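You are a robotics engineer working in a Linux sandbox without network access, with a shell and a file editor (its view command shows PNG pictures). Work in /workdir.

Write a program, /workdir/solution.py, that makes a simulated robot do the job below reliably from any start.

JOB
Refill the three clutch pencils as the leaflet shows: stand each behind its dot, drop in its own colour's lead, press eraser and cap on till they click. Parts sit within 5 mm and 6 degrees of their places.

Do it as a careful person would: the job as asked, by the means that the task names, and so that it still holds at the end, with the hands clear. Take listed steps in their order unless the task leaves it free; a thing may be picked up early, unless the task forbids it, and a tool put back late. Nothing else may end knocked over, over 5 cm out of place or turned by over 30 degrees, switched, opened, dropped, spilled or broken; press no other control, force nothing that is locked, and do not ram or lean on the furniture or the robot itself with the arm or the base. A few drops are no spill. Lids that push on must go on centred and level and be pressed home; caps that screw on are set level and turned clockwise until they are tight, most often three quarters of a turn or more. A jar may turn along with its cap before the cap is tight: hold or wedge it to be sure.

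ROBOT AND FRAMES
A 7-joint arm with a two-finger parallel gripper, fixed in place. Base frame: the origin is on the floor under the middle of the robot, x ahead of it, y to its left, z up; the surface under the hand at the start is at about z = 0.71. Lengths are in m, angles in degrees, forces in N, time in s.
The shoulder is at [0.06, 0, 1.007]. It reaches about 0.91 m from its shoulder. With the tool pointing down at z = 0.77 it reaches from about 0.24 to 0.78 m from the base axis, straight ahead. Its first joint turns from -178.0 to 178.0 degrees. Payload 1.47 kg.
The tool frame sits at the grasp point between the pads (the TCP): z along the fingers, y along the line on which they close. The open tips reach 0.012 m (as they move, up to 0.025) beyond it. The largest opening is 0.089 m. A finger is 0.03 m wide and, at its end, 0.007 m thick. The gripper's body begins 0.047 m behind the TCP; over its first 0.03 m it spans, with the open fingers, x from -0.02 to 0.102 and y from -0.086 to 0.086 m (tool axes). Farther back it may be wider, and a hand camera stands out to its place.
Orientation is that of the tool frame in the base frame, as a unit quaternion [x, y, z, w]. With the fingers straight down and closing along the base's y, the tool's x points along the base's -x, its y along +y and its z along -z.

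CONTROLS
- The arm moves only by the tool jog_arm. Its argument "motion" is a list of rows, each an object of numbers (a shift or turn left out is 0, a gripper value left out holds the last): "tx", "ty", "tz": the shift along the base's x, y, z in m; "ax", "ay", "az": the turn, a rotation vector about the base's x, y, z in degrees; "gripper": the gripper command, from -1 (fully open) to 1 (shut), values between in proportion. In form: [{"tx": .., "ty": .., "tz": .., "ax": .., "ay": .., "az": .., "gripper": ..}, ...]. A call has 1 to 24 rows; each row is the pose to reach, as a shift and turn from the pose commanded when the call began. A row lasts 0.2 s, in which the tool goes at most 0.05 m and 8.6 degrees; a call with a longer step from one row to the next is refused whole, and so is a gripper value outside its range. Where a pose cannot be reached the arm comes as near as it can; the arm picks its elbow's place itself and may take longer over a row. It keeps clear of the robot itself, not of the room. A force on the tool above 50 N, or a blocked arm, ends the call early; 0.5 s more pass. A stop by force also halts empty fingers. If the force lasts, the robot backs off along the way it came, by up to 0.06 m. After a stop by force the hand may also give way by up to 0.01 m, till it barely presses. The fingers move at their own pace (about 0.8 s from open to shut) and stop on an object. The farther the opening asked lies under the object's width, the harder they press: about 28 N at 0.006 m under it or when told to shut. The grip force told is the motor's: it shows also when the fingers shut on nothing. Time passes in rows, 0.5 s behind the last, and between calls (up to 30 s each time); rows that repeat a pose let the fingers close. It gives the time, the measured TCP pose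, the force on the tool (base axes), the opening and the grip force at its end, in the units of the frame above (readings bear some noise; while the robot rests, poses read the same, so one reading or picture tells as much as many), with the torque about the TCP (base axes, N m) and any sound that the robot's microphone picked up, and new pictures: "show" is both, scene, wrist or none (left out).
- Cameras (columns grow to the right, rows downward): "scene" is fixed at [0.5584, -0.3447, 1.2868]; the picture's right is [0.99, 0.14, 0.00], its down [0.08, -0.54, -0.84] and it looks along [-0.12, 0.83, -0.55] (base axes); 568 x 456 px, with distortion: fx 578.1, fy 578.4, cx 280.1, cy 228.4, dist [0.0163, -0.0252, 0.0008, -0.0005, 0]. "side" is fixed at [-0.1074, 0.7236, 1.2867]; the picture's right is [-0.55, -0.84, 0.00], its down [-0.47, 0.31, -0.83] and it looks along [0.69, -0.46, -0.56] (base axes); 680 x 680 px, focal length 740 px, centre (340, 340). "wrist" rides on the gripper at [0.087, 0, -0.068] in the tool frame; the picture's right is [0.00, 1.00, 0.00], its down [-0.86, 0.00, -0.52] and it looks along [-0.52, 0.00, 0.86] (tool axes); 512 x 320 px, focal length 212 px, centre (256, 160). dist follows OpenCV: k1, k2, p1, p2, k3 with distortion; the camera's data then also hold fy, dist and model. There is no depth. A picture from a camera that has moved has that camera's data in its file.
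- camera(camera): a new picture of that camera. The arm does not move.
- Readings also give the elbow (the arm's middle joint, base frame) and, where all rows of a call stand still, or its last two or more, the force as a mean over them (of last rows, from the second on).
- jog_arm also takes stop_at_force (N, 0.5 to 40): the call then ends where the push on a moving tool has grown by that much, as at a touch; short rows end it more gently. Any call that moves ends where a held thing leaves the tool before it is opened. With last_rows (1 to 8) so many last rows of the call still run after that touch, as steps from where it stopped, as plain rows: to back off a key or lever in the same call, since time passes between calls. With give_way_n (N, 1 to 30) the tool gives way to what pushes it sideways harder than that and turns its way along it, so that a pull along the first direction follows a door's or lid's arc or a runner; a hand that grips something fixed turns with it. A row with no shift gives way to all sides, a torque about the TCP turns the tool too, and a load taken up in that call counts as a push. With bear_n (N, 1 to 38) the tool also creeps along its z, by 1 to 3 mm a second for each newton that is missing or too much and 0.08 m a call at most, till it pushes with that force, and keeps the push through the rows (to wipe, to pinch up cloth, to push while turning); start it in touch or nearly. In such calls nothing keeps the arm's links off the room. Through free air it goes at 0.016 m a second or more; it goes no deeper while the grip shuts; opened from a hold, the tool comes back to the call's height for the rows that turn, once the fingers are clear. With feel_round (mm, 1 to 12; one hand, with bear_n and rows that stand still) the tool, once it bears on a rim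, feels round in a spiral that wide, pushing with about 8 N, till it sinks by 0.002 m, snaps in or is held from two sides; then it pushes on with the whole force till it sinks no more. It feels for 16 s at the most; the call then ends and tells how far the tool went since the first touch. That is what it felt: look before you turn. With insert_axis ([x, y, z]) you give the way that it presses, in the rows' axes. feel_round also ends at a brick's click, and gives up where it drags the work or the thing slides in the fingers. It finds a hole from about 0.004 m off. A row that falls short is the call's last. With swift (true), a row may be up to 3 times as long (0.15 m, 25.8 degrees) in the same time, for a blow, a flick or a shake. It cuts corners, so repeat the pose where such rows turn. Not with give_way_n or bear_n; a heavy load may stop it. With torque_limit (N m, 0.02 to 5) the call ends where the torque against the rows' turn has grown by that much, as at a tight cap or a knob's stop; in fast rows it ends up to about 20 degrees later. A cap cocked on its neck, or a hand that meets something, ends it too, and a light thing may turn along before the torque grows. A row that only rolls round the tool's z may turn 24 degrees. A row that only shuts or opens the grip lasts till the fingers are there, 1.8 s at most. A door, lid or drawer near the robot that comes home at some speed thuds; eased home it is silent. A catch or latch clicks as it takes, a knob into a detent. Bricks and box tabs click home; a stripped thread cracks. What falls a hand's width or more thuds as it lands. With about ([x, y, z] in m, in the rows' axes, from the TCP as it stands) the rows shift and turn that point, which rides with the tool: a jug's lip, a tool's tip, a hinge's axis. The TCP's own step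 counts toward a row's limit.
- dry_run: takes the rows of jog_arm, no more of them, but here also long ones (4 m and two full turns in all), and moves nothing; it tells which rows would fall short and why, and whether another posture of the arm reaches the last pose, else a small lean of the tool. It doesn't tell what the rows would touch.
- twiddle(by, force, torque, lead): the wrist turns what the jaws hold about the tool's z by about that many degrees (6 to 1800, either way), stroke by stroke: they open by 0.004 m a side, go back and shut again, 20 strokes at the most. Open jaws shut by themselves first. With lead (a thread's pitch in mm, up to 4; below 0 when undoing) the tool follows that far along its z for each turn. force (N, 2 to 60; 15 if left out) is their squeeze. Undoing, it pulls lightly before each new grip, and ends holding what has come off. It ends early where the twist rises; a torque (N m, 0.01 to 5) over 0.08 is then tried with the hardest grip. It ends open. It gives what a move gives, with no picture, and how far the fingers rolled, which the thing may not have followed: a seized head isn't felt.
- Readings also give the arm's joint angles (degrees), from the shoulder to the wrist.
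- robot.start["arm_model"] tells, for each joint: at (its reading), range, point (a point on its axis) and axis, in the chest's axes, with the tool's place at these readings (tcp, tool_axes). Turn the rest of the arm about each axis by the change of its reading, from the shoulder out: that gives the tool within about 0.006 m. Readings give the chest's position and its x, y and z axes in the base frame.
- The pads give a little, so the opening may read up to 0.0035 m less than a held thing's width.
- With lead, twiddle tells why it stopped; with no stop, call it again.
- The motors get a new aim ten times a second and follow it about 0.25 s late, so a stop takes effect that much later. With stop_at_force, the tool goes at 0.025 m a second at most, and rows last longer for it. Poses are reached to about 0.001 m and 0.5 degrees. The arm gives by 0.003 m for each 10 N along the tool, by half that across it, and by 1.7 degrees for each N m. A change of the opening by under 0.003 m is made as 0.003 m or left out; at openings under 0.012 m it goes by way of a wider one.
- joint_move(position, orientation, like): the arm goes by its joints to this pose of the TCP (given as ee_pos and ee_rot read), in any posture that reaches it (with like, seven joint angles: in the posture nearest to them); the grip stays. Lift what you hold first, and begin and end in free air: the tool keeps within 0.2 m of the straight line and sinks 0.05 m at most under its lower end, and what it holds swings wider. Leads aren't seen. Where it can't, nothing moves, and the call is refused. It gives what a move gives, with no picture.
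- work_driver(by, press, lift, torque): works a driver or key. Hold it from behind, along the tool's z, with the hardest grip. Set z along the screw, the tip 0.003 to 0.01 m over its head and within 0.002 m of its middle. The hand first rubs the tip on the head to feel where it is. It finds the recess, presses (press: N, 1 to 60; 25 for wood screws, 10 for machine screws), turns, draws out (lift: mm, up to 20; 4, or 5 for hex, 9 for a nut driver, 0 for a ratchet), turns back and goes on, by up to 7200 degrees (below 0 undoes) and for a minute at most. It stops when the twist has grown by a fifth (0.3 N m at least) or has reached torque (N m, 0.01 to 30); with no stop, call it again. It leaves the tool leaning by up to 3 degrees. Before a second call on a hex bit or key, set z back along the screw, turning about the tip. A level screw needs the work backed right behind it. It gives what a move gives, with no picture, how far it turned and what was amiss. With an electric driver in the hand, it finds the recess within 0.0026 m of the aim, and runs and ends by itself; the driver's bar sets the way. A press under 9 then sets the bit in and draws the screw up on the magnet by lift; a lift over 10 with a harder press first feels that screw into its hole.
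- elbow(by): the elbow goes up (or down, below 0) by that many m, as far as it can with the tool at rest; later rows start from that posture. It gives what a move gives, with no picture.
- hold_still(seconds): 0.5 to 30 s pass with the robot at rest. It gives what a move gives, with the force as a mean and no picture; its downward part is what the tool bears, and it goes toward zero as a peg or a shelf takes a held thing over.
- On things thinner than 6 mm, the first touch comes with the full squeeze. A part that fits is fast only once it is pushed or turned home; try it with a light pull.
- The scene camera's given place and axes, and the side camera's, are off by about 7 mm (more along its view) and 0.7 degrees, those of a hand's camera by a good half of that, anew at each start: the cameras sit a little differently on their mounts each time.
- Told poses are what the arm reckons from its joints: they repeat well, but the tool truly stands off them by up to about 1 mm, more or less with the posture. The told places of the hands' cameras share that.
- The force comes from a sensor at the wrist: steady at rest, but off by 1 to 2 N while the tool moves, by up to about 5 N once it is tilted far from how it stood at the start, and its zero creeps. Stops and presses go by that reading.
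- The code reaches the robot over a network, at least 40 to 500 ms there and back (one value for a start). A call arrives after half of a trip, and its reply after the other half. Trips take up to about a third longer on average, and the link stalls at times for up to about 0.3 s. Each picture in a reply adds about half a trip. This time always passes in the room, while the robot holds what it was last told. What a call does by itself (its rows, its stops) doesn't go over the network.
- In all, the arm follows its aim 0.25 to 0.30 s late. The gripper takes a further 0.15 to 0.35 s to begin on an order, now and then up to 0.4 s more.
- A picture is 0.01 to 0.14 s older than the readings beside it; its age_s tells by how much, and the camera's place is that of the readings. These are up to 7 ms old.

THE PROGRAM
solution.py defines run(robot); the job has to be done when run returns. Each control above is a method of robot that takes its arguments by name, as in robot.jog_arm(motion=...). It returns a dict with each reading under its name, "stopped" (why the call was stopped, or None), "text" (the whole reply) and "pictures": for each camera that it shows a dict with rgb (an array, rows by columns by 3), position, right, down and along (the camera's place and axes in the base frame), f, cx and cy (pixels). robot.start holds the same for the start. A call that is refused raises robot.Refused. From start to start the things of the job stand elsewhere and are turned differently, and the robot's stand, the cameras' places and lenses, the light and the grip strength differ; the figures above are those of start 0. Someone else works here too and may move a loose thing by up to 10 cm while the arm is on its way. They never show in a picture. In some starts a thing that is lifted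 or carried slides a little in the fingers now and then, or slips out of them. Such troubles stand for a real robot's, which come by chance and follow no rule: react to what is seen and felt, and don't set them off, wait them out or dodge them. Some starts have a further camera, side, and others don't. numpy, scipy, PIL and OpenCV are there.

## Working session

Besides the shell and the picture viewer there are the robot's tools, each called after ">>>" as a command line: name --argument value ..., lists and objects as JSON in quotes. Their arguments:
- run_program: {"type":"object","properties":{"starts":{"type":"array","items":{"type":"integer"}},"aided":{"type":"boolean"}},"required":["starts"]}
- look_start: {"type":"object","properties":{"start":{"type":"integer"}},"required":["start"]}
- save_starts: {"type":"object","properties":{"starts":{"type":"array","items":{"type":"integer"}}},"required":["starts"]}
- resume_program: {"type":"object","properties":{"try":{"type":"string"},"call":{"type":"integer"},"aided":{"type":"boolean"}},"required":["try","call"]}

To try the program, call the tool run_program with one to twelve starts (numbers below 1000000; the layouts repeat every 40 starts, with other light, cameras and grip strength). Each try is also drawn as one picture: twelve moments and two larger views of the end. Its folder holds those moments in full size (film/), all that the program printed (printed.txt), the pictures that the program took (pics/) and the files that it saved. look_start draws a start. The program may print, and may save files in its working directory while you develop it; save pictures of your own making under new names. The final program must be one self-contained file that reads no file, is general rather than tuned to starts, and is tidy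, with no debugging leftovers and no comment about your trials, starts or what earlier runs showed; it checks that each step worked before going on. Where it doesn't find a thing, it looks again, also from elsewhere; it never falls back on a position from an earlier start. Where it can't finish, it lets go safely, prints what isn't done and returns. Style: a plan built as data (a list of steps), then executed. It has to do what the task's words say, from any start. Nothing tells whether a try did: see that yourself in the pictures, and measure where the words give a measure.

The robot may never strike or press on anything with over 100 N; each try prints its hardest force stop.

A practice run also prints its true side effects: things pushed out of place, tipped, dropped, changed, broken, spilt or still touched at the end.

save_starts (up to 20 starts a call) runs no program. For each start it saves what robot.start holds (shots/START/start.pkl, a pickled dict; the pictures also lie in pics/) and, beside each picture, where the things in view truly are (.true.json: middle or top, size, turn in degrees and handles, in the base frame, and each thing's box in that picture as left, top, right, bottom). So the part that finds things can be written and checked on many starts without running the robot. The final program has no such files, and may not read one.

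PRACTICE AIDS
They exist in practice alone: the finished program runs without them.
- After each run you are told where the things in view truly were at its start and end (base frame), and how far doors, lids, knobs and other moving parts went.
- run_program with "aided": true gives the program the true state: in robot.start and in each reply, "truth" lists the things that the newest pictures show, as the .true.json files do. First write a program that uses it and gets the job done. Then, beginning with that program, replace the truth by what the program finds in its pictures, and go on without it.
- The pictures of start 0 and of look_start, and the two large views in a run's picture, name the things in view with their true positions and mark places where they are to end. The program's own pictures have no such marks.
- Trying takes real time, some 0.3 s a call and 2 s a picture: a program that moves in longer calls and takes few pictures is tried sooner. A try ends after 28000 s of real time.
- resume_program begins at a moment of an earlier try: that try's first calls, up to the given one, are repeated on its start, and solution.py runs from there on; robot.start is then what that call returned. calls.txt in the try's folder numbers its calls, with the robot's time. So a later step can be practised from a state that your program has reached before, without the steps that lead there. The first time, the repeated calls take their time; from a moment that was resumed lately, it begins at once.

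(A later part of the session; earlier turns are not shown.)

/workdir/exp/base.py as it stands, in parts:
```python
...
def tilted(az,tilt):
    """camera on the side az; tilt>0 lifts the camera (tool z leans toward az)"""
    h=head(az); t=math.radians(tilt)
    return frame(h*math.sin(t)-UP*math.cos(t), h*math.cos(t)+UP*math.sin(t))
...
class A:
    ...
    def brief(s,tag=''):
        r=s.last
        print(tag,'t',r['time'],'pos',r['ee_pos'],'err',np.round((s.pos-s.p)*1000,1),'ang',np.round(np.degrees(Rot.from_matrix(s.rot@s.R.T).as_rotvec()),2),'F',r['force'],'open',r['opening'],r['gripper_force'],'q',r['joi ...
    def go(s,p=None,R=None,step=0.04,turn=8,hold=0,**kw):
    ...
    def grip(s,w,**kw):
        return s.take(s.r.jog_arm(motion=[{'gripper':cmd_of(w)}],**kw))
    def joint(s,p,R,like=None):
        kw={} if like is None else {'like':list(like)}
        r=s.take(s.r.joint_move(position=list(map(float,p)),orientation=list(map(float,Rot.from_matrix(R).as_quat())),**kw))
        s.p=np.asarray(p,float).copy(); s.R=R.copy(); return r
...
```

```bash
cd /workdir; ls runs/003_start0 runs/003_start0/pics; cut -c1-900 runs/003_start0/printed.txt | head -40; cat runs/003_start0/calls.txt | cut -c1-200
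cat > tmp/mont.py <<'E'
import sys,cv2,numpy as np
out=sys.argv[1]; cols=int(sys.argv[2]); sc=float(sys.argv[3]); fs=sys.argv[4:]
ims=[]
for f in fs:
    crop=None
    if ':' in f: f,c=f.split(':'); crop=list(map(int,c.split(',')))
    m=cv2.imread(f)
    if crop: m=m[crop[1]:crop[3],crop[0]:crop[2]]
    m=cv2.resize(m,None,fx=sc,fy=sc,interpolation=cv2.INTER_CUBIC)
    cv2.putText(m,f.split('/')[-1][:-4],(4,14),0,.5,(0,255,255),1); ims.append(m)
h=max(m.shape[0] for m in ims); w=max(m.shape[1] for m in ims)
W=np.zeros((h*((len(ims)+cols-1)//cols),w*cols,3),np.uint8)
for i,m in enumerate(ims): W[i//cols*h:i//cols*h+m.shape[0],i%cols*w:i%cols*w+m.shape[1]]=m
cv2.imwrite(out,W)
E
python3 tmp/mont.py tmp/a.png 2 1.8 $(ls runs/003_start0/pics/*wrist.png | sed -n 2,7p)
```

```text
runs/003_start0:
calls.txt
film
film.png
pics
printed.txt
solution.py

runs/003_start0/pics:
000_scene.json
000_scene.png
000_side.json
000_side.png
000_wrist.json
000_wrist.png
002_wrist.json
002_wrist.png
003_scene.json
003_scene.png
003_wrist.json
003_wrist.png
006_wrist.json
006_wrist.png
010_wrist.json
010_wrist.png
012_wrist.json
012_wrist.png
013_wrist.json
013_wrist.png
014_wrist.json
014_wrist.png
015_wrist.json
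015_wrist.png
017_wrist.json
017_wrist.png
018_wrist.json
018_wrist.png
/workdir/runs/003_start0 ['.link', 'solution.py', 'printed.txt', 'pics'] True ['Refused', 'start']
[{'name': 'pencil stand', 'centre': [0.458, 0.353, 0.738], 'size': [0.176, 0.07, 0.056], 'yaw': -62.0, 'tilt': 0, 'foot_top_z': [0.71, 0.766]}, {'name': 'clutch pencil', 'centre': [0.324, 0.514, 0.738], 'size': [0.016, 0.014, 0.126], 'yaw': 129.0, 'tilt': 91, 'foot_top_z': [0.729, 0.747]}, {'name': 'colour lead', 'centre': [0.72, 0.212, 0.769], 'size': [0.006, 0.006, 0.095], 'yaw': -42.0, 'tilt': 0, 'foot_top_z': [0.721, 0.816]}, {'name': 'clutch pencil', 'centre': [0.362, 0.544, 0.738], 'size': [0.016, 0.014, 0.126], 'yaw': 129.0, 'tilt': 91, 'foot_top_z': [0.729, 0.747]}, {'name': 'colour lead', 'centre': [0.653, 0.272, 0.769], 'size': [0.006, 0.006, 0.095], 'yaw': -42.0, 'tilt': 0, 'foot_top_z': [0.721, 0.816]}, {'name': 'clutch pencil', 'centre': [0.287, 0.484, 0.738], 'size': [0.016, 0.014, 0.126], 'yaw': 129.0, 'tilt': 91, 'foot_top_z': [0.729, 0.747]}, {'name': 'colour lead', 'cen
j t 3.0 pos [0.4235, 0.3335, 0.9625] err [-0.4  0.2 -0.3] ang [0.09 0.26 0.12] F [-0.1, 0.0, 1.0] open 0.0887 0.1 q [-22.3, -26.2, 66.9, 140.1, 37.7, 24.1, -12.2] stop None {}
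time: 3.0
ee_pos: [0.4235, 0.3335, 0.9625]
ee_rot: [0.931, 0.25, 0.257, -0.071]
force: [-0.1, 0.0, 1.0]
moment: [-0.04, 0.02, 0.01]
opening: 0.0887
gripper_force: 0.1
joint angles: [-22.3, -26.2, 66.9, 140.1, 37.7, 24.1, -12.2]
elbow: [-0.0241, 0.0871, 1.2791]
chest position: [-0.0001, -0.0002, 1.0071]
chest axes: [[1.0, 0.0, 0.0], [0.0, 1.0, 0.0], [0.0, 0.0, 1.0]]
taken
2.2811601161956787
v t 5.2 pos [0.4246, 0.3333, 0.7935] err [ 0.7 -0.   0.7] ang [-0.16 -0.07  0.04] F [-0.1, 0.0, 0.7] open 0.0887 0.1 q [-110.3, -18.4, 162.0, 145.5, 29.9, -13.5, -7.0] stop None {"joints allow a turn about the tool's z of": [210.0, -280.0]}
time: 5.2
ee_pos: [0.4246, 0.3333, 0.7935]
ee_rot: [0.93, 0.25, 0.259, -0.068]
force: [-0.1, 0.0, 0.7]
moment: [-0.01, 0.01, 0.03]
opening: 0.0887
gripper_force: 0.1
joint angles: [-110.3, -18.4, 162.0, 145.5, 29.9, -13.5, -7.0]
elbow: [0.1241, 0.126, 1.2692]
joints allow a turn about the tool's z of: [210.0, -280.0]
chest position: [-0.0001, -0.0002, 1.0071]
chest axes: [[1.0, 0.0, 0.0], [0.0, 1.0, 0.0], [0.0, 0.0, 1.0]]
3.927576780319214
v t 11.5 pos [0.2934, 0.4889, 0.7642] err [-0.4  0.2 -0.6] ang [ 0.06 -0.11  0.06] F [-0.4, -0.2, 0.6] open 0.0887 0.1 q [26.2, 32.5, 38.9, 124.5, -97.7, 27.6, 105.5] stop None {"joints allow a turn about the tool's z of": [70.0, -280.0]}
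v t 17.2 pos [0.5632, 0.1664, 0.8369] err [ 0.2 -0.1  0.1] ang [0.13 0.25 0.02] F [0.0, 0.0, 0.4] open 0.0887 0.1 q [-4.0, 14.3, 15.2, 137.6, -42.4, -2.6, 32.6] stop None {"joints allow a turn about the tool's z of": [230.0, -230.0]}
v t 18.5 pos [0.5635, 0.1667, 0.7771] err [0.5 0.2 0.3] ang [0.12 0.14 0.12] F [0.1, 0.5, 0.7] open 0.0887 0.1 q [25.2, 25.1, -16.3, 135.5, -46.2, -15.4, 40.4] stop None {"joints allow a turn about the tool's z of": [300.0, -300.0]}
g0.060000 t 19.9 pos [0.563, 0.1667, 0.7768] err [-0.   0.2 -0. ] ang [0.1  0.25 0.13] F [-0.2, 0.2, 0.6] open 0.06 0.0 q [25.4, 25.1, -16.4, 135.6, -46.0, -15.4, 40.3] stop None {'mean force': [-0.14, -0.06, 0.58], "joints allow a turn about the tool's z of": [300.0, -300.0]}
g0.030000 t 21.6 pos [0.563, 0.1668, 0.7769] err [-0.   0.3  0.1] ang [0.1  0.25 0.13] F [0.0, -0.1, 0.5] open 0.03 0.2 q [25.4, 25.1, -16.4, 135.6, -46.0, -15.4, 40.3] stop None {'mean force': [-0.13, -0.03, 0.57], "joints allow a turn about the tool's z of": [300.0, -300.0]}
g0.015000 t 23.0 pos [0.563, 0.1668, 0.7769] err [-0.   0.3  0.1] ang [0.1  0.25 0.13] F [-0.1, -0.1, 0.4] open 0.0147 0.1 q [25.4, 25.1, -16.4, 135.6, -46.0, -15.4, 40.3] stop None {'mean force': [-0.11, -0.05, 0.57], "joints allow a turn about the tool's z of": [300.0, -300.0]}
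g0.008000 t 24.3 pos [0.563, 0.1668, 0.7769] err [-0.   0.3  0.1] ang [0.1  0.25 0.13] F [-0.1, -0.1, 0.7] open 0.008 0.1 q [25.4, 25.1, -16.4, 135.6, -46.0, -15.4, 40.3] stop None {'mean force': [-0.11, -0.06, 0.55], "joints allow a turn about the tool's z of": [300.0, -300.0]}
g0.000000 t 25.8 pos [0.563, 0.1668, 0.7769] err [-0.   0.3  0.1] ang [0.1  0.25 0.13] F [0.0, -0.1, 0.7] open 0.0 22.1 q [25.4, 25.1, -16.4, 135.6, -46.0, -15.4, 40.3] stop None {'mean force': [-0.11, -0.05, 0.58], "joints allow a turn about the tool's z of": [300.0, -300.0]}
would fall short: row 2 (row 2: the arm is stretched; short by 0.282 m and 0.0 degrees; no clear posture reaches the last pose from here)
19.829589128494263
1 3.0 s joint_move
2 3.3 s camera
3 5.2 s jog_arm
4 6.8 s jog_arm
5 10.1 s jog_arm
6 11.5 s jog_arm
7 13.0 s jog_arm
8 15.9 s jog_arm
9 17.2 s jog_arm
10 18.5 s jog_arm
11 19.9 s jog_arm
12 21.6 s jog_arm
13 23.0 s jog_arm
14 24.3 s jog_arm
15 25.8 s jog_arm
16 26.1 s dry_run
```

View /workdir/tmp/a.png

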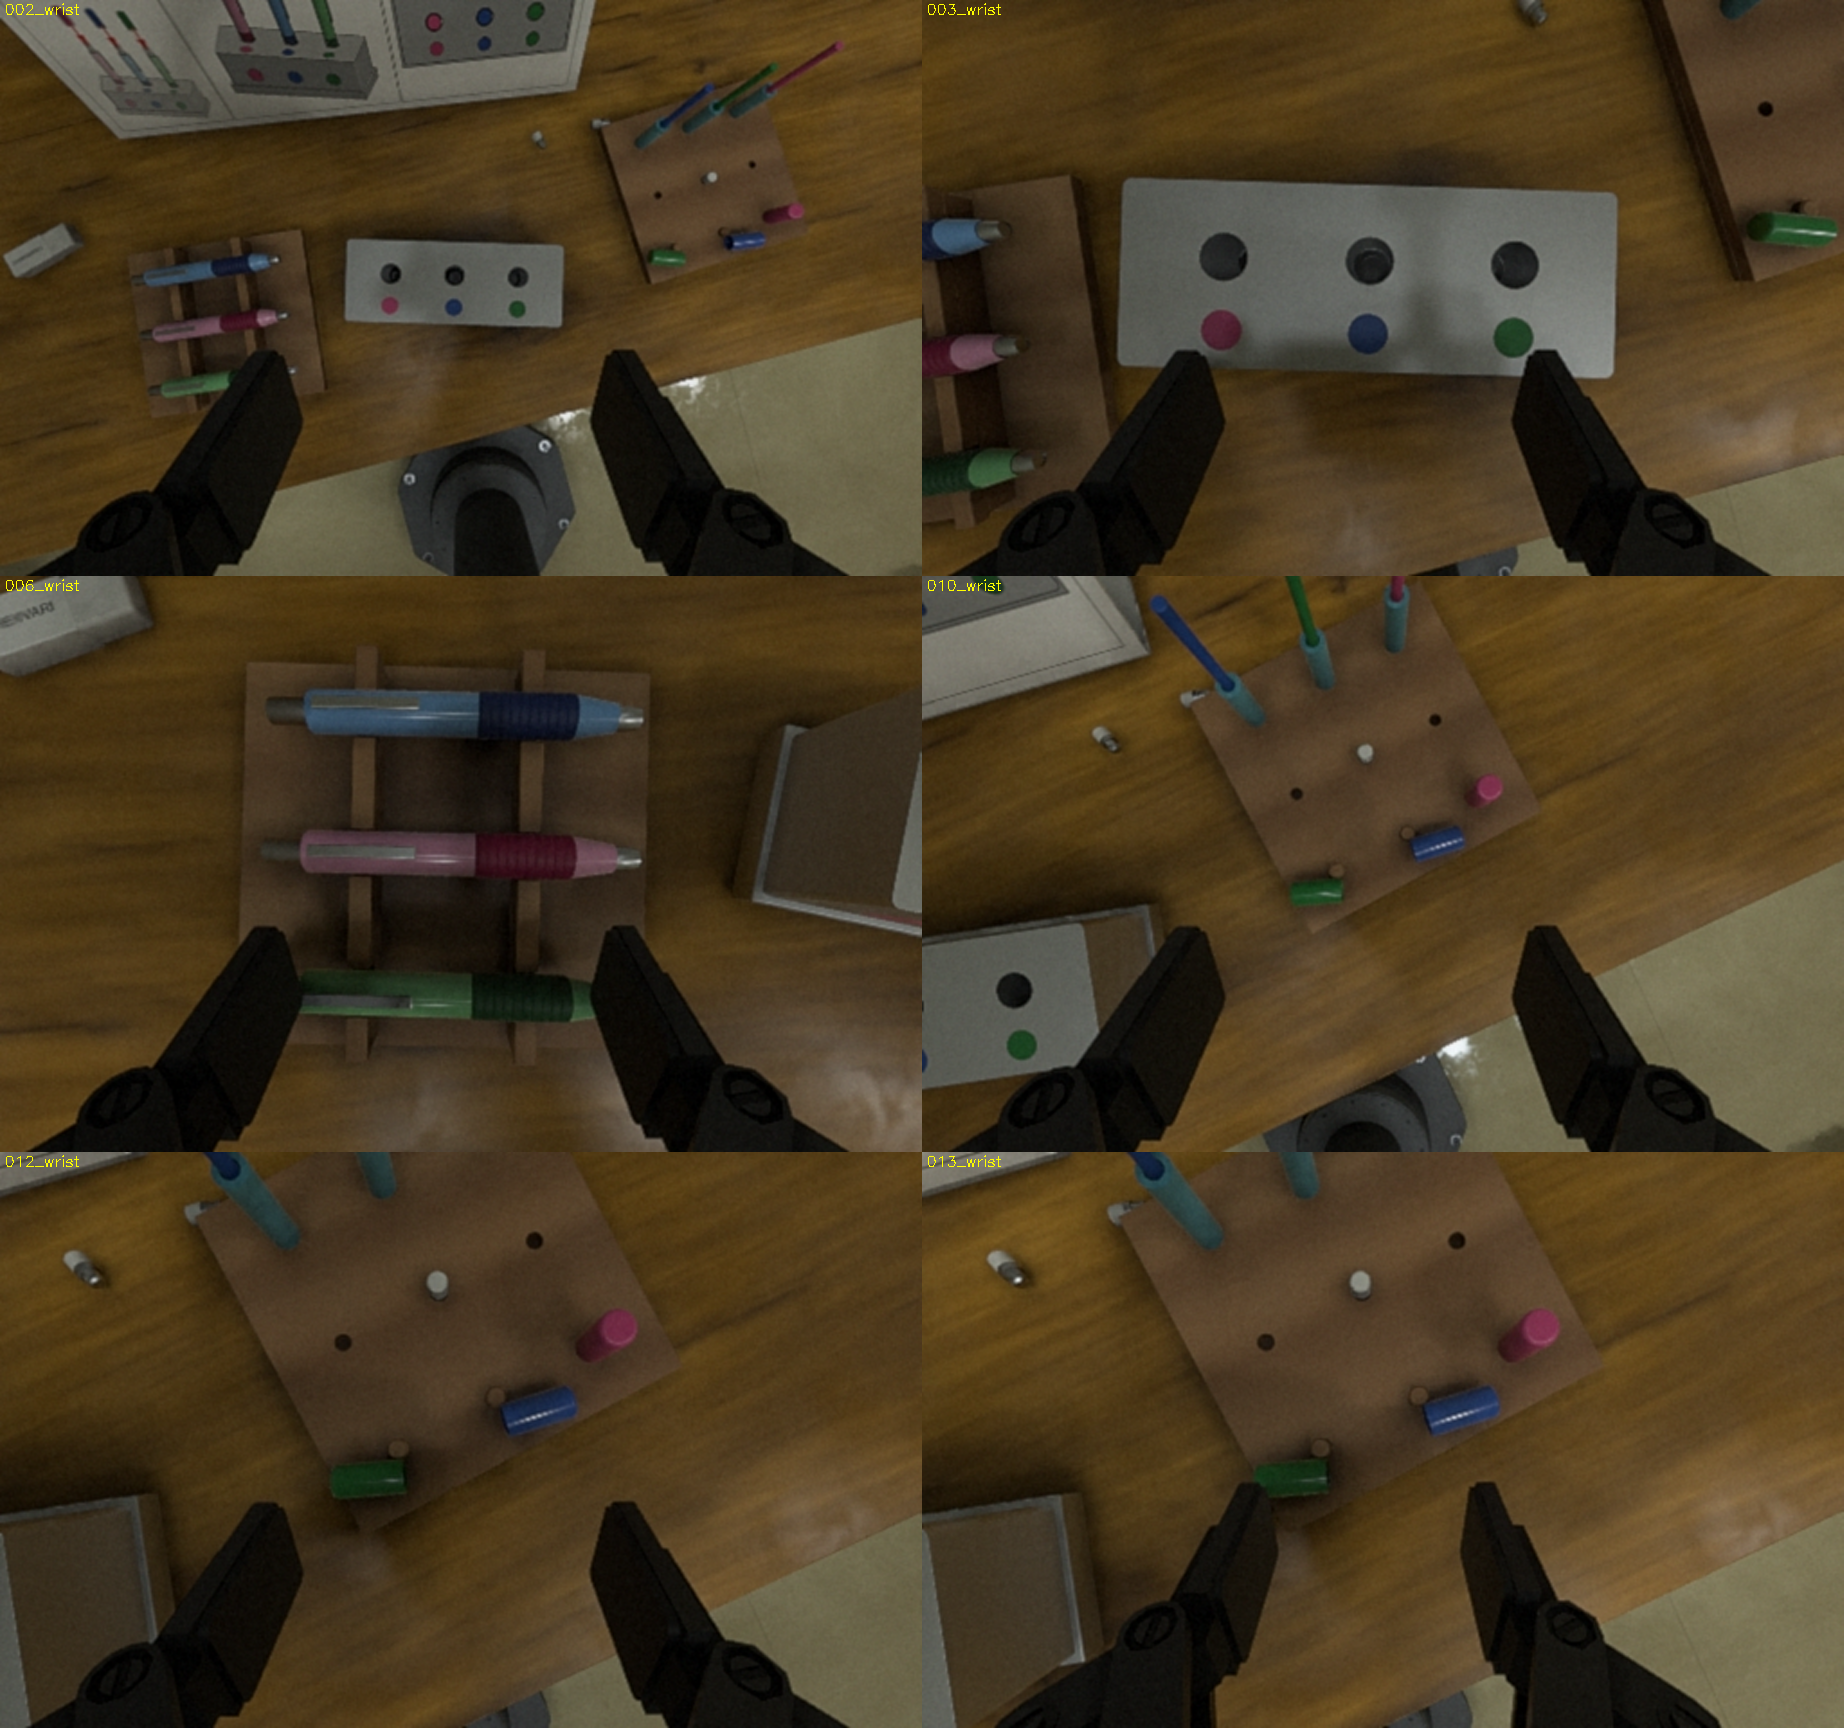

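```bash
cd /workdir; R=runs/003_start0/pics; python3 tmp/mont.py tmp/a.png 3 1.25 $R/014_wrist.png $R/015_wrist.png $R/018_wrist.png;  python3 tmp/mont.py tmp/b.png 4 6 $R/012_wrist.png:10,20,90,100 $R/012_wrist.png:205,40,285,120 $R/012_wrist.png:260,100,340,180 $R/012_wrist.png:170,140,250,220 $R/006_wrist.png:135,40,215,120 $R/006_wrist.png:290,40,370,120 $R/003_wrist.png:210,115,290,195 $R/003_wrist.png:300,0,380,80; python3 -c "
import cv2,numpy as np
a=cv2.imread('tmp/a.png');b=cv2.imread('tmp/b.png');w=min(a.shape[1],b.shape[1])
m=np.vstack([a[:,:w],b[:,:w]]);cv2.imwrite('tmp/a.png',np.clip(255*(m/255.)**0.7*1.15,0,255).astype(np.uint8))"; cat $R/012_wrist.json
```

```text
{"position": [0.6001, 0.1813, 0.879], "right": [0.3437, -0.9391, -0.0041], "down": [-0.9391, -0.3437, 0.0027], "along": [-0.004, 0.0029, -1.0], "f": 211.7, "cx": 256.0, "cy": 160.0, "age_s": 0.138}
```

View /workdir/tmp/a.png

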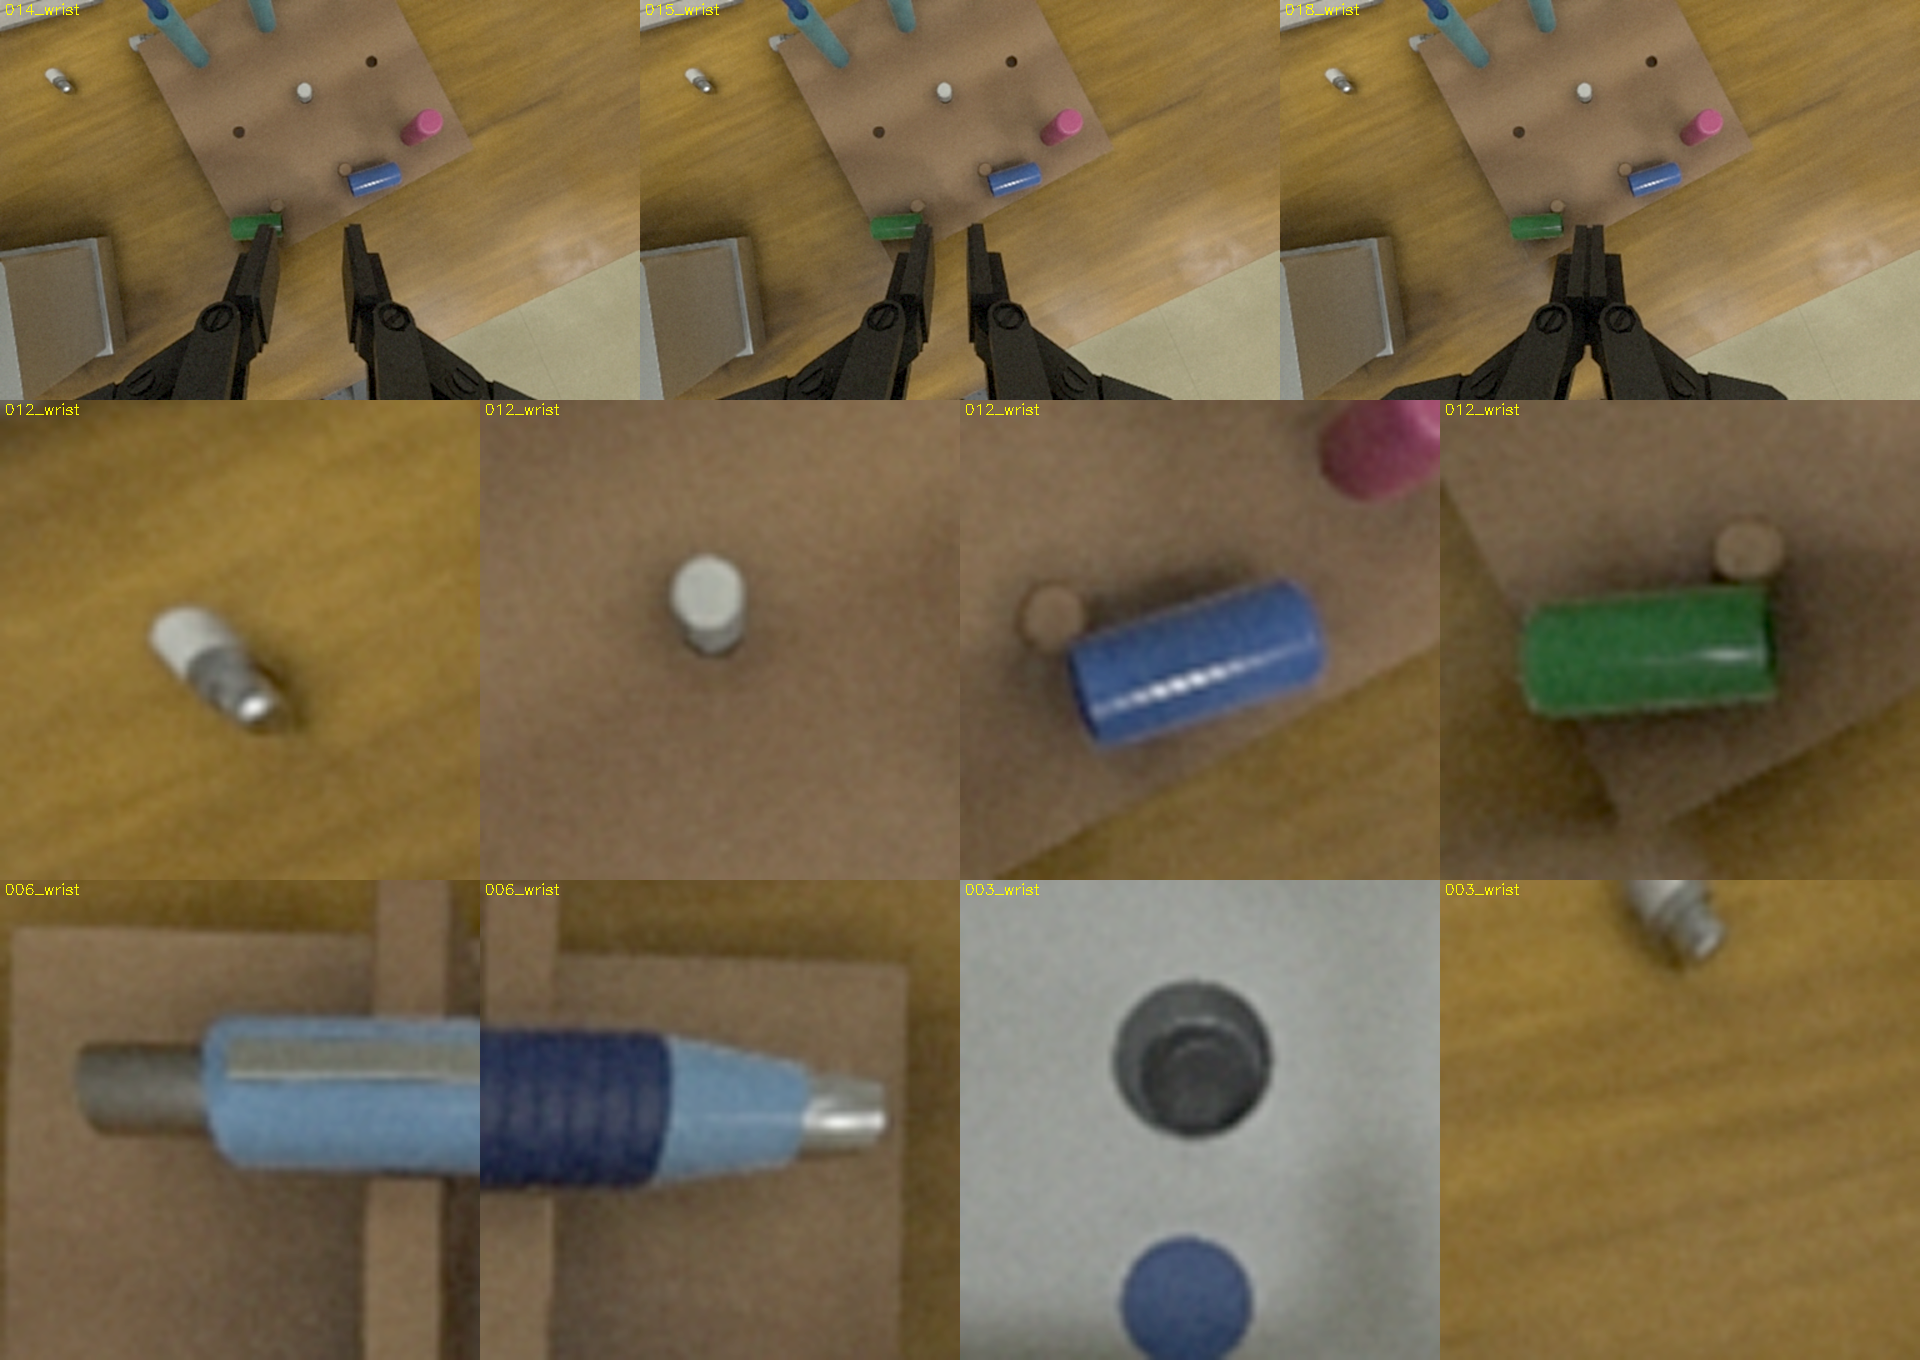

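```bash
cd /workdir; cat >> exp/base.py <<'E'
def truth(r,name): return [t for t in r['truth'] if t['name']==name]
def view(target,az,dist,tilt):
    R=tilted(az,tilt); along=R@np.array([-0.5166,0,0.8562])
    return np.asarray(target)-along*dist-R@np.array([0.087,0,-0.068]),R
def rec(a,L,tag=''):
    r=a.last; L.append((tag,{k:v for k,v in r.items() if k!='text'}))
E
cat > exp/e2.py <<'E'
def run(robot):
    a=A(robot); L=[]; rec(a,L,'start')
    st=truth(robot.start,'pencil stand')[0]; c=np.array(st['centre'][:2]+[0.766])
    out=math.degrees(math.atan2(c[1],c[0]-0.06))
    p,R=view(c,out+180,0.25,0); a.joint(p,R)
    a.go(hold=2,show='wrist'); rec(a,L,'far')
    for az in (180,270,360,270,180,90,20):
        p,R=view(c,out+az,0.15,0)
        a.go(p,R,hold=2,show='wrist'); rec(a,L,'spin'); a.brief('spin')
    for az,tilt,d in ((0,31,0.13),(0,45,0.14),(60,31,0.13),(120,0,0.2),(180,-30,0.16),(140,-40,0.16),(220,-40,0.16)):
        p,R=view(c,out+az,d,tilt)
        a.go(a.p+[0,0,0.05]); a.go(p+[0,0,.05],R)
        a.go(p,R,hold=2,show='wrist'); rec(a,L,'tilt'); a.brief('tilt')
    a.go(a.p+[0,0,0.08])
    p,R=view(c,out+180,0.25,0); a.go(p,R)
    for w in (0.06,0.035,0.02,0.008,0.0):
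        a.grip(w,show='wrist'); rec(a,L,'grip')
    pickle.dump(L,open('rec.pkl','wb'))
E
cat exp/base.py exp/e2.py > solution.py
```

```text
(no output)
```

>>> run_program --starts '[0,1,4,7]' --aided true

```text
start 0: the program ran to its end; ended at 72 s after 37 calls; force stops 0; side effects: none; picture: runs/004_start0/film.png
truly, at the start (base frame, m): pencil stand middle [0.458, 0.353, 0.738], turned -62.0 degrees; clutch pencil middle [0.324, 0.514, 0.738], turned 129.0 degrees; colour lead middle [0.72, 0.212, 0.769], turned -42.0 degrees; clutch pencil middle [0.362, 0.544, 0.738], turned 129.0 degrees; colour lead middle [0.653, 0.272, 0.769], turned -42.0 degrees; clutch pencil middle [0.287, 0.484, 0.738], turned 129.0 degrees; colour lead middle [0.686, 0.242, 0.769], turned -42.0 degrees; eraser plug middle [0.653, 0.311, 0.714], turned 43.0 degrees; push cap middle [0.653, 0.137, 0.735], turned -42.0 degrees; eraser plug middle [0.653, 0.204, 0.723], turned -42.0 degrees; push cap middle [0.619, 0.15, 0.728], turned -143.0 degrees; eraser plug middle [0.611, 0.352, 0.714], turned -18.0 degrees; push cap middle [0.571, 0.203, 0.728], turned -147.0 degrees; pencil rest middle [0.322, 0.516, 0.723], turned -51.0 degrees
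truly, at the end (base frame, m): pencil stand middle [0.458, 0.353, 0.738], turned -62.0 degrees; clutch pencil middle [0.324, 0.514, 0.738], turned 129.0 degrees; colour lead middle [0.72, 0.212, 0.769], turned -42.0 degrees; clutch pencil middle [0.362, 0.544, 0.738], turned 129.0 degrees; colour lead middle [0.653, 0.272, 0.769], turned -42.0 degrees; clutch pencil middle [0.287, 0.484, 0.738], turned 129.0 degrees; colour lead middle [0.686, 0.242, 0.769], turned -42.0 degrees; eraser plug middle [0.653, 0.311, 0.714], turned 43.0 degrees; push cap middle [0.653, 0.137, 0.735], turned -42.0 degrees; eraser plug middle [0.653, 0.204, 0.723], turned -42.0 degrees; push cap middle [0.619, 0.15, 0.728], turned -143.0 degrees; eraser plug middle [0.611, 0.352, 0.714], turned -18.0 degrees; push cap middle [0.571, 0.203, 0.728], turned -147.0 degrees; pencil rest middle [0.322, 0.516, 0.723], turned -51.0 degrees; pencil leaflet middle [0.621, 0.573, 0.843], turned -54.0 degrees; refill rack middle [0.653, 0.204, 0.735], turned -42.0 degrees
truly, parts that move: top grey drawer slides from 0 (shut) to 400 (open) mm: 0 at the start, 0 to 0 on the way, 0 at the end
.0000e-02 -2.0000e-01 -1.4006e+02] F [0.1, 0.3, 0.3] open 0.0887 0.1 q [-19.7, 82.3, 93.9, 103.0, -81.8, 92.1, 92.3] stop None {'mean force': [0.1, 0.26, 0.16], "joints allow a turn about the tool's z of": [80.0, -260.0]}
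spin t 24.4 pos [0.462, 0.3574, 0.8269] err [ 8.5 12.8  0.5] ang [   0.23   -0.38 -140.13] F [0.2, 0.5, 0.4] open 0.0887 0.1 q [-20.5, 79.9, 92.6, 105.2, -79.8, 90.1, 163.5] stop None {'mean force': [0.15, 0.28, 0.26], "joints allow a turn about the tool's z of": [10.0, -330.0]}
tilt t 29.5 pos [0.4374, 0.3397, 0.7927] err [ 8.8 12.8 -0.2] ang [  54.02   48.06 -120.01] F [-0.4, -0.1, 1.0] open 0.0887 0.0 q [54.6, 19.5, -20.4, 142.1, -38.0, -14.8, 175.3] stop None {'mean force': [0.24, 0.1, 0.81], "joints allow a turn about the tool's z of": [150.0, -360.0]}
tilt t 33.7 pos [0.4314, 0.3341, 0.7921] err [ 8.6 12.3 -0.2] ang [ 74.12  65.8  -99.02] F [-0.4, -0.1, 1.0] open 0.0887 0.0 q [67.7, 28.5, -29.3, 150.6, -14.3, -42.8, 160.2] stop None {'mean force': [-0.2, -0.18, 1.11], "joints allow a turn about the tool's z of": [150.0, -360.0]}
tilt t 39.8 pos [0.4731, 0.3272, 0.7958] err [ 7.2 12.7  2.9] ang [ -15.19   70.61 -120.46] F [-3.0, -3.6, 8.0] open 0.0895 1.5 q [-39.1, 63.0, 71.5, 121.5, -49.7, 36.4, 96.1] stop None {'mean force': [-2.62, -3.26, 7.1], "joints allow a turn about the tool's z of": [140.0, -280.0]}
tilt t 45.2 pos [0.451, 0.3709, 0.8689] err [ 8.5 12.7 -0.3] ang [ 5.0000e-02  2.9000e-01 -1.4037e+02] F [0.3, 0.3, -0.3] open 0.0887 0.0 q [-17.9, 53.7, 79.9, 105.0, -55.9, 73.0, 57.4] stop None {'mean force': [0.36, 0.17, -0.33], "joints allow a turn about the tool's z of": [140.0, -240.0]}
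tilt t 50.5 pos [0.4438, 0.3453, 0.8282] err [ 8.8 12.7  0.3] ang [  52.48   46.67 -121.49] F [-0.1, 0.2, 0.6] open 0.0887 0.1 q [-39.6, 58.0, 82.2, 134.0, -100.4, 45.3, 24.1] stop None {'mean force': [-0.06, 0.26, 0.44], "joints allow a turn about the tool's z of": [160.0, -200.0]}
tilt t 55.4 pos [0.4254, 0.3646, 0.8218] err [ 8.4 12.7  0.2] ang [  90.11    2.38 -107.15] F [0.1, 0.1, 0.7] open 0.0887 0.0 q [-16.4, 45.6, 77.0, 131.8, -102.6, 68.1, 80.3] stop None {'mean force': [-0.05, 0.29, 0.18], "joints allow a turn about the tool's z of": [100.0, -250.0]}
tilt t 60.9 pos [0.4604, 0.3253, 0.8214] err [ 8.4 12.9 -0.2] ang [  13.17   89.49 -107.41] F [-0.2, -0.7, 1.0] open 0.0887 0.1 q [-49.4, 68.7, 74.4, 131.9, -77.8, 24.6, -47.4] stop None {'mean force': [-0.01, -0.52, 0.81], "joints allow a turn about the tool's z of": [330.0, -130.0]}

start 1: the program ran to its end; ended at 72 s after 37 calls; force stops 0; side effects: none; picture: runs/004_start1/film.png
truly, at the start (base frame, m): pencil stand middle [0.372, 0.359, 0.738], turned -24.0 degrees; clutch pencil middle [0.147, 0.472, 0.738], turned 144.0 degrees; colour lead middle [0.583, 0.195, 0.769], turned -45.0 degrees; clutch pencil middle [0.175, 0.511, 0.738], turned 144.0 degrees; colour lead middle [0.52, 0.258, 0.769], turned -45.0 degrees; clutch pencil middle [0.118, 0.434, 0.738], turned 144.0 degrees; colour lead middle [0.551, 0.226, 0.769], turned -45.0 degrees; eraser plug middle [0.484, 0.223, 0.723], turned -45.0 degrees; push cap middle [0.513, 0.124, 0.735], turned -45.0 degrees; eraser plug middle [0.491, 0.28, 0.714], turned 120.0 degrees; push cap middle [0.494, 0.158, 0.728], turned 20.0 degrees; eraser plug middle [0.616, 0.177, 0.714], turned -32.0 degrees; push cap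 middle [0.449, 0.188, 0.735], turned -45.0 degrees; pencil rest middle [0.144, 0.474, 0.723], turned -36.0 degrees; pencil leaflet middle [0.551, 0.489, 0.843], turned -56.0 degrees; refill rack middle [0.516, 0.191, 0.735], turned -45.0 degrees
truly, at the end (base frame, m): pencil stand middle [0.372, 0.359, 0.738], turned -24.0 degrees; clutch pencil middle [0.147, 0.472, 0.738], turned 144.0 degrees; colour lead middle [0.583, 0.195, 0.769], turned -45.0 degrees; clutch pencil middle [0.175, 0.511, 0.738], turned 144.0 degrees; colour lead middle [0.52, 0.258, 0.769], turned -45.0 degrees; clutch pencil middle [0.118, 0.434, 0.738], turned 144.0 degrees; colour lead middle [0.551, 0.226, 0.769], turned -45.0 degrees; eraser plug middle [0.484, 0.223, 0.723], turned -45.0 degrees; push cap middle [0.513, 0.124, 0.735], turned -45.0 degrees; eraser plug middle [0.491, 0.28, 0.714], turned 120.0 degrees; push cap middle [0.494, 0.158, 0.728], turned 20.0 degrees; eraser plug middle [0.616, 0.177, 0.714], turned -32.0 degrees; push cap middle [0.449, 0.188, 0.735], turned -45.0 degrees; pencil leaflet middle [0.551, 0.489, 0.843], turned -56.0 degrees; refill rack middle [0.516, 0.191, 0.735], turned -45.0 degrees; pencil rest middle [0.144, 0.474, 0.723], turned -36.0 degrees
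truly, parts that move: top grey drawer slides from 0 (shut) to 400 (open) mm: 0 at the start, 0 to 0 on the way, 0 at the end
e-01 -5.0000e-02 -1.3568e+02] F [0.0, 0.2, 0.0] open 0.0887 0.0 q [158.2, -82.0, -84.7, 116.8, -80.6, 91.1, 92.1] stop None {'mean force': [-0.01, 0.06, 0.09], "joints allow a turn about the tool's z of": [80.0, -260.0]}
spin t 22.8 pos [0.3747, 0.3624, 0.8252] err [ 6.1 12.3 -1.2] ang [ 5.0000e-02 -3.2000e-01 -1.3559e+02] F [0.0, 0.1, -0.1] open 0.0887 0.0 q [157.4, -77.6, -86.6, 118.7, -77.5, 87.2, 162.7] stop None {'mean force': [0.01, 0.06, 0.02], "joints allow a turn about the tool's z of": [10.0, -340.0]}
tilt t 29.8 pos [0.3525, 0.342, 0.7927] err [ 6.3 12.7 -0.2] ang [  45.38   52.89 -116.55] F [0.6, 0.4, 2.8] open 0.0887 0.2 q [50.2, 11.4, -0.9, 156.1, -0.7, -18.2, 136.8] stop None {'mean force': [0.55, 0.22, 2.26], "joints allow a turn about the tool's z of": [150.0, -360.0]}
tilt t 33.7 pos [0.346, 0.3355, 0.7915] err [ 4.9 12.  -0.8] ang [ 62.15  73.12 -96.32] F [-1.6, -0.2, 5.1] open 0.09 1.5 q [49.2, 21.4, 0.0, 161.8, -0.6, -47.7, 136.5] stop None {'mean force': [-1.65, -0.13, 5.41], "joints allow a turn about the tool's z of": [150.0, -360.0]}
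tilt t 39.7 pos [0.3914, 0.3334, 0.7912] err [ 6.6 11.6 -1.7] ang [ -23.28   65.58 -116.13] F [1.4, -0.3, 0.1] open 0.0887 0.0 q [-40.2, 55.0, 71.4, 134.0, -45.1, 29.4, 87.0] stop None {'mean force': [1.51, -0.19, -0.12], "joints allow a turn about the tool's z of": [150.0, -280.0]}
tilt t 45.0 pos [0.3628, 0.3737, 0.8678] err [ 6.8 11.6 -1.4] ang [ 9.0000e-02 -6.0000e-01 -1.3565e+02] F [0.0, -0.2, 0.0] open 0.0887 0.1 q [-21.6, 46.3, 84.6, 119.0, -51.9, 67.1, 53.8] stop None {'mean force': [0.15, 0.12, -0.32], "joints allow a turn about the tool's z of": [140.0, -240.0]}
tilt t 50.3 pos [0.3588, 0.3476, 0.8269] err [ 7.  11.8 -1. ] ang [  45.17   51.07 -117.18] F [0.5, -0.1, 1.2] open 0.0887 0.0 q [-43.1, 53.2, 86.5, 145.2, -103.0, 41.8, 24.0] stop None {'mean force': [0.55, 0.29, 0.71], "joints allow a turn about the tool's z of": [160.0, -200.0]}
tilt t 55.0 pos [0.338, 0.3634, 0.8197] err [ 6.5 10.8 -1.9] ang [  86.39   13.19 -103.7 ] F [-0.6, 0.8, 1.0] open 0.0887 0.0 q [-16.6, 35.7, 82.3, 142.6, -99.5, 62.6, 81.7] stop None {'mean force': [-0.28, 0.95, 0.73], "joints allow a turn about the tool's z of": [90.0, -260.0]}
tilt t 60.6 pos [0.3773, 0.3293, 0.8204] err [ 6.  11.3 -1.2] ang [   2.49   87.76 -103.5 ] F [1.6, 0.0, 0.8] open 0.0887 0.0 q [-51.5, 60.9, 73.3, 143.5, -78.4, 16.7, -52.1] stop None {'mean force': [1.82, 0.04, 0.44], "joints allow a turn about the tool's z of": [340.0, -120.0]}

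start 4: the program ran to its end; ended at 74 s after 37 calls; force stops 0; side effects: none; picture: runs/004_start4/film.png
truly, at the start (base frame, m): pencil stand middle [0.376, 0.282, 0.738], turned 167.0 degrees; clutch pencil middle [0.165, 0.478, 0.738], turned 161.0 degrees; colour lead middle [0.619, 0.159, 0.769], turned -45.0 degrees; clutch pencil middle [0.18, 0.523, 0.738], turned 161.0 degrees; colour lead middle [0.555, 0.223, 0.769], turned -45.0 degrees; clutch pencil middle [0.149, 0.433, 0.738], turned 161.0 degrees; colour lead middle [0.587, 0.191, 0.769], turned -45.0 degrees; eraser plug middle [0.681, 0.161, 0.714], turned -37.0 degrees; push cap middle [0.548, 0.088, 0.735], turned -45.0 degrees; eraser plug middle [0.552, 0.156, 0.723], turned -45.0 degrees; push cap middle [0.516, 0.12, 0.735], turned -45.0 degrees; eraser plug middle [0.613, 0.214, 0.714], turned -140.0 degrees; push cap middle [0.47, 0.147, 0.728], turned 152.0 degrees; refill rack middle [0.552, 0.156, 0.735], turned -45.0 degrees
truly, at the end (base frame, m): pencil stand middle [0.376, 0.282, 0.738], turned 167.0 degrees; clutch pencil middle [0.165, 0.478, 0.738], turned 161.0 degrees; colour lead middle [0.619, 0.159, 0.769], turned -45.0 degrees; clutch pencil middle [0.18, 0.523, 0.738], turned 161.0 degrees; colour lead middle [0.555, 0.223, 0.769], turned -45.0 degrees; clutch pencil middle [0.149, 0.433, 0.738], turned 161.0 degrees; colour lead middle [0.587, 0.191, 0.769], turned -45.0 degrees; eraser plug middle [0.681, 0.161, 0.714], turned -37.0 degrees; push cap middle [0.548, 0.088, 0.735], turned -45.0 degrees; eraser plug middle [0.552, 0.156, 0.723], turned -45.0 degrees; push cap middle [0.516, 0.12, 0.735], turned -45.0 degrees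; eraser plug middle [0.613, 0.214, 0.714], turned -140.0 degrees; push cap middle [0.47, 0.147, 0.728], turned 152.0 degrees; refill rack middle [0.552, 0.156, 0.735], turned -45.0 degrees; pencil leaflet middle [0.558, 0.482, 0.843], turned -38.0 degrees; pencil rest middle [0.162, 0.479, 0.723], turned -19.0 degrees
truly, parts that move: top grey drawer slides from 0 (shut) to 400 (open) mm: 0 at the start, 0 to 0 on the way, 0 at the end
r [ 7.1 12.4 -0.4] ang [  -0.     -0.   -131.86] F [-0.1, -0.1, 0.1] open 0.0887 0.0 q [144.0, -88.6, -80.4, 127.5, -82.9, 96.7, 92.1] stop None {'mean force': [-0.12, -0.08, 0.05], "joints allow a turn about the tool's z of": [80.0, -260.0]}
spin t 21.5 pos [0.3788, 0.2859, 0.8264] err [ 7.3 12.3 -0. ] ang [  -0.     -0.   -131.96] F [0.2, 0.0, 0.2] open 0.0887 0.0 q [142.9, -85.4, -81.3, 129.4, -80.9, 93.8, 163.2] stop None {'mean force': [0.18, 0.01, 0.14], "joints allow a turn about the tool's z of": [10.0, -330.0]}
tilt t 28.4 pos [0.3548, 0.2694, 0.795] err [ 8.1 13.6  2.1] ang [  48.33   44.89 -113.02] F [-1.9, 0.4, 4.0] open 0.0901 1.5 q [-7.8, 7.9, 57.4, 164.0, 27.8, -19.9, 107.9] stop None {'mean force': [-2.07, 0.2, 4.46], "joints allow a turn about the tool's z of": [140.0, -310.0]}
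tilt t 35.9 pos [0.3472, 0.2629, 0.7945] err [ 6.3 12.2  2.2] ang [ 65.89  63.04 -94.09] F [-5.1, -2.3, 7.2] open 0.0887 0.0 q [-114.0, -0.8, 156.7, 152.7, 175.8, 15.9, -44.1] stop None {'mean force': [-5.37, -2.35, 7.77], "joints allow a turn about the tool's z of": [210.0, -70.0]}
tilt t 41.4 pos [0.3926, 0.2567, 0.7944] err [ 8.6 13.2  1.5] ang [ -14.34   64.03 -113.07] F [0.0, 0.0, 0.0] open 0.0887 0.0 q [-136.2, -8.4, 165.1, 142.2, 59.3, 35.6, 7.1] stop None {'mean force': [0.48, 0.12, -0.27], "joints allow a turn about the tool's z of": [170.0, -180.0]}
tilt t 46.4 pos [0.3694, 0.3001, 0.8703] err [ 8.9 13.   1.1] ang [   1.17   -1.79 -130.99] F [0.2, 0.1, 0.1] open 0.0887 0.1 q [-104.9, -0.3, 149.7, 133.9, -2.1, 45.5, 15.5] stop None {'mean force': [0.24, 0.33, -0.28], "joints allow a turn about the tool's z of": [160.0, -190.0]}
tilt t 52.3 pos [0.3619, 0.2746, 0.8298] err [ 8.8 13.1  1.9] ang [  50.66   43.94 -112.5 ] F [0.1, 0.0, 0.0] open 0.0887 0.1 q [-63.3, 19.4, 92.4, 152.1, -104.4, 10.5, 34.9] stop None {'mean force': [0.14, 0.08, -0.35], "joints allow a turn about the tool's z of": [150.0, -250.0]}
tilt t 56.7 pos [0.343, 0.2939, 0.8228] err [ 8.  13.1  1.2] ang [ 85.29   1.48 -99.05] F [0.1, -0.3, 0.1] open 0.0887 0.0 q [-76.0, 1.7, 132.1, 151.5, -87.0, 33.9, 82.7] stop None {'mean force': [0.01, -0.08, -0.12], "joints allow a turn about the tool's z of": [90.0, -250.0]}
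tilt t 62.3 pos [0.3784, 0.2546, 0.8228] err [ 8.3 13.2  1.2] ang [ 13.39  84.42 -99.07] F [0.1, -0.1, 0.1] open 0.0887 0.0 q [-46.6, 37.4, 62.5, 133.3, -153.1, -16.4, 30.4] stop None {'mean force': [0.33, -0.03, -0.25], "joints allow a turn about the tool's z of": [190.0, -230.0]}

start 7: the program ran to its end; ended at 65 s after 37 calls; force stops 0; side effects: none; picture: runs/004_start7/film.png
truly, at the start (base frame, m): pencil stand middle [0.41, 0.334, 0.738], turned 106.0 degrees; clutch pencil middle [0.208, 0.484, 0.738], turned 135.0 degrees; colour lead middle [0.654, 0.195, 0.769], turned -45.0 degrees; clutch pencil middle [0.242, 0.518, 0.738], turned 135.0 degrees; colour lead middle [0.59, 0.258, 0.769], turned -45.0 degrees; clutch pencil middle [0.174, 0.45, 0.738], turned 135.0 degrees; colour lead middle [0.622, 0.227, 0.769], turned -45.0 degrees; eraser plug middle [0.462, 0.199, 0.714], turned 145.0 degrees; push cap middle [0.583, 0.124, 0.735], turned -45.0 degrees; eraser plug middle [0.631, 0.265, 0.714], turned 26.0 degrees; push cap middle [0.551, 0.156, 0.735], turned -45.0 degrees; eraser plug middle [0.567, 0.082, 0.714], turned 174.0 degrees; push cap middle [0.52, 0.188, 0.735], turned -45.0 degrees; refill rack middle [0.587, 0.191, 0.735], turned -45.0 degrees
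truly, at the end (base frame, m): pencil stand middle [0.41, 0.334, 0.738], turned 106.0 degrees; clutch pencil middle [0.208, 0.484, 0.738], turned 135.0 degrees; colour lead middle [0.654, 0.195, 0.769], turned -45.0 degrees; clutch pencil middle [0.242, 0.518, 0.738], turned 135.0 degrees; colour lead middle [0.59, 0.258, 0.769], turned -45.0 degrees; clutch pencil middle [0.174, 0.45, 0.738], turned 135.0 degrees; colour lead middle [0.622, 0.227, 0.769], turned -45.0 degrees; eraser plug middle [0.462, 0.199, 0.714], turned 145.0 degrees; push cap middle [0.583, 0.124, 0.735], turned -45.0 degrees; eraser plug middle [0.631, 0.265, 0.714], turned 26.0 degrees; push cap middle [0.551, 0.156, 0.735], turned -45.0 degrees; eraser plug middle [0.567, 0.082, 0.714], turned 174.0 degrees; push cap middle [0.52, 0.188, 0.735], turned -45.0 degrees; refill rack middle [0.587, 0.191, 0.735], turned -45.0 degrees; pencil leaflet middle [0.628, 0.476, 0.843], turned -45.0 degrees; pencil rest middle [0.206, 0.487, 0.723], turned -45.0 degrees
truly, parts that move: top grey drawer slides from 0 (shut) to 400 (open) mm: 0 at the start, 0 to 0 on the way, 0 at the end
force': [-0.41, 0.37, -0.13], "joints allow a turn about the tool's z of": [80.0, -260.0]}
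spin t 22.2 pos [0.413, 0.3388, 0.8263] err [ 7.2 13.3 -0.1] ang [-5.0000e-02 -2.0000e-01 -1.3593e+02] F [-0.1, 0.3, 0.1] open 0.0888 0.1 q [155.6, -92.5, -78.9, 116.2, -87.4, 101.2, 164.1] stop None {'mean force': [-0.28, 0.38, 0.04], "joints allow a turn about the tool's z of": [10.0, -330.0]}
tilt t 27.5 pos [0.3908, 0.3203, 0.8361] err [ 9.2 13.4 43.2] ang [  47.76   47.64 -116.87] F [-0.2, -0.6, 0.5] open 0.0888 0.0 q [176.5, -4.9, -142.0, 149.4, -51.3, -2.7, 176.6] stop None {'out of reach, approached as far as the arm can': 'row 1 (row 1: joint 1, 7 at its end (1 is at the shoulder); short by 0.017 m and 0.0 degrees)', "joints allow a turn about the tool's z of": [10.0, -360.0]}
tilt t 31.8 pos [0.3848, 0.3155, 0.7971] err [ 8.8 14.   4.8] ang [ 66.8   65.88 -96.93] F [-0.4, 0.0, 1.0] open 0.0888 0.2 q [174.1, -33.0, -122.6, 157.5, 29.4, -47.6, 96.8] stop None {'mean force': [-0.42, -0.38, 0.85], "joints allow a turn about the tool's z of": [150.0, -270.0]}
tilt t 36.5 pos [0.4279, 0.3096, 0.7982] err [ 8.6 13.8  5.3] ang [ -17.72   65.11 -116.78] F [-0.9, -0.3, 3.4] open 0.0891 0.2 q [147.3, -34.8, -116.9, 134.4, -5.8, 23.0, 60.5] stop None {'mean force': [-0.68, 0.03, 2.17], "joints allow a turn about the tool's z of": [140.0, -280.0]}
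tilt t 41.4 pos [0.4031, 0.3528, 0.8741] err [ 8.8 14.2  4.9] ang [   1.9    -2.19 -134.93] F [-0.3, 0.2, 0.3] open 0.0888 0.1 q [162.6, -26.5, -110.4, 118.9, -33.3, 55.6, 41.5] stop None {'mean force': [0.05, 0.4, -0.16], "joints allow a turn about the tool's z of": [140.0, -240.0]}
tilt t 46.3 pos [0.3967, 0.3269, 0.8334] err [ 8.9 14.1  5.5] ang [  51.5   46.6 -115.5] F [-0.5, -0.1, 0.2] open 0.0888 0.1 q [148.4, -18.0, -114.0, 141.5, -98.0, 9.1, 35.4] stop None {'mean force': [-0.18, -0.44, -0.09], "joints allow a turn about the tool's z of": [150.0, -220.0]}
tilt t 50.7 pos [0.3778, 0.3449, 0.8265] err [ 8.7 13.5  4.9] ang [  88.26    4.02 -101.94] F [-0.6, -0.5, 0.7] open 0.0888 0.0 q [110.4, 13.0, -56.5, 141.1, -78.0, 22.7, 80.2] stop None {'mean force': [-0.49, -0.61, 0.43], "joints allow a turn about the tool's z of": [110.0, -250.0]}
tilt t 55.9 pos [0.4142, 0.3071, 0.8266] err [ 8.7 13.9  5. ] ang [  11.45   87.8  -101.86] F [-0.8, 0.0, 1.0] open 0.0888 0.1 q [150.2, -40.0, -124.6, 120.3, -157.2, -18.8, 44.1] stop None {'mean force': [-0.48, 0.15, 0.74], "joints allow a turn about the tool's z of": [180.0, -230.0]}
```

```bash
ls /workdir/runs
```

```text
003_start0
004_start0
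004_start1
004_start4
004_start7
```

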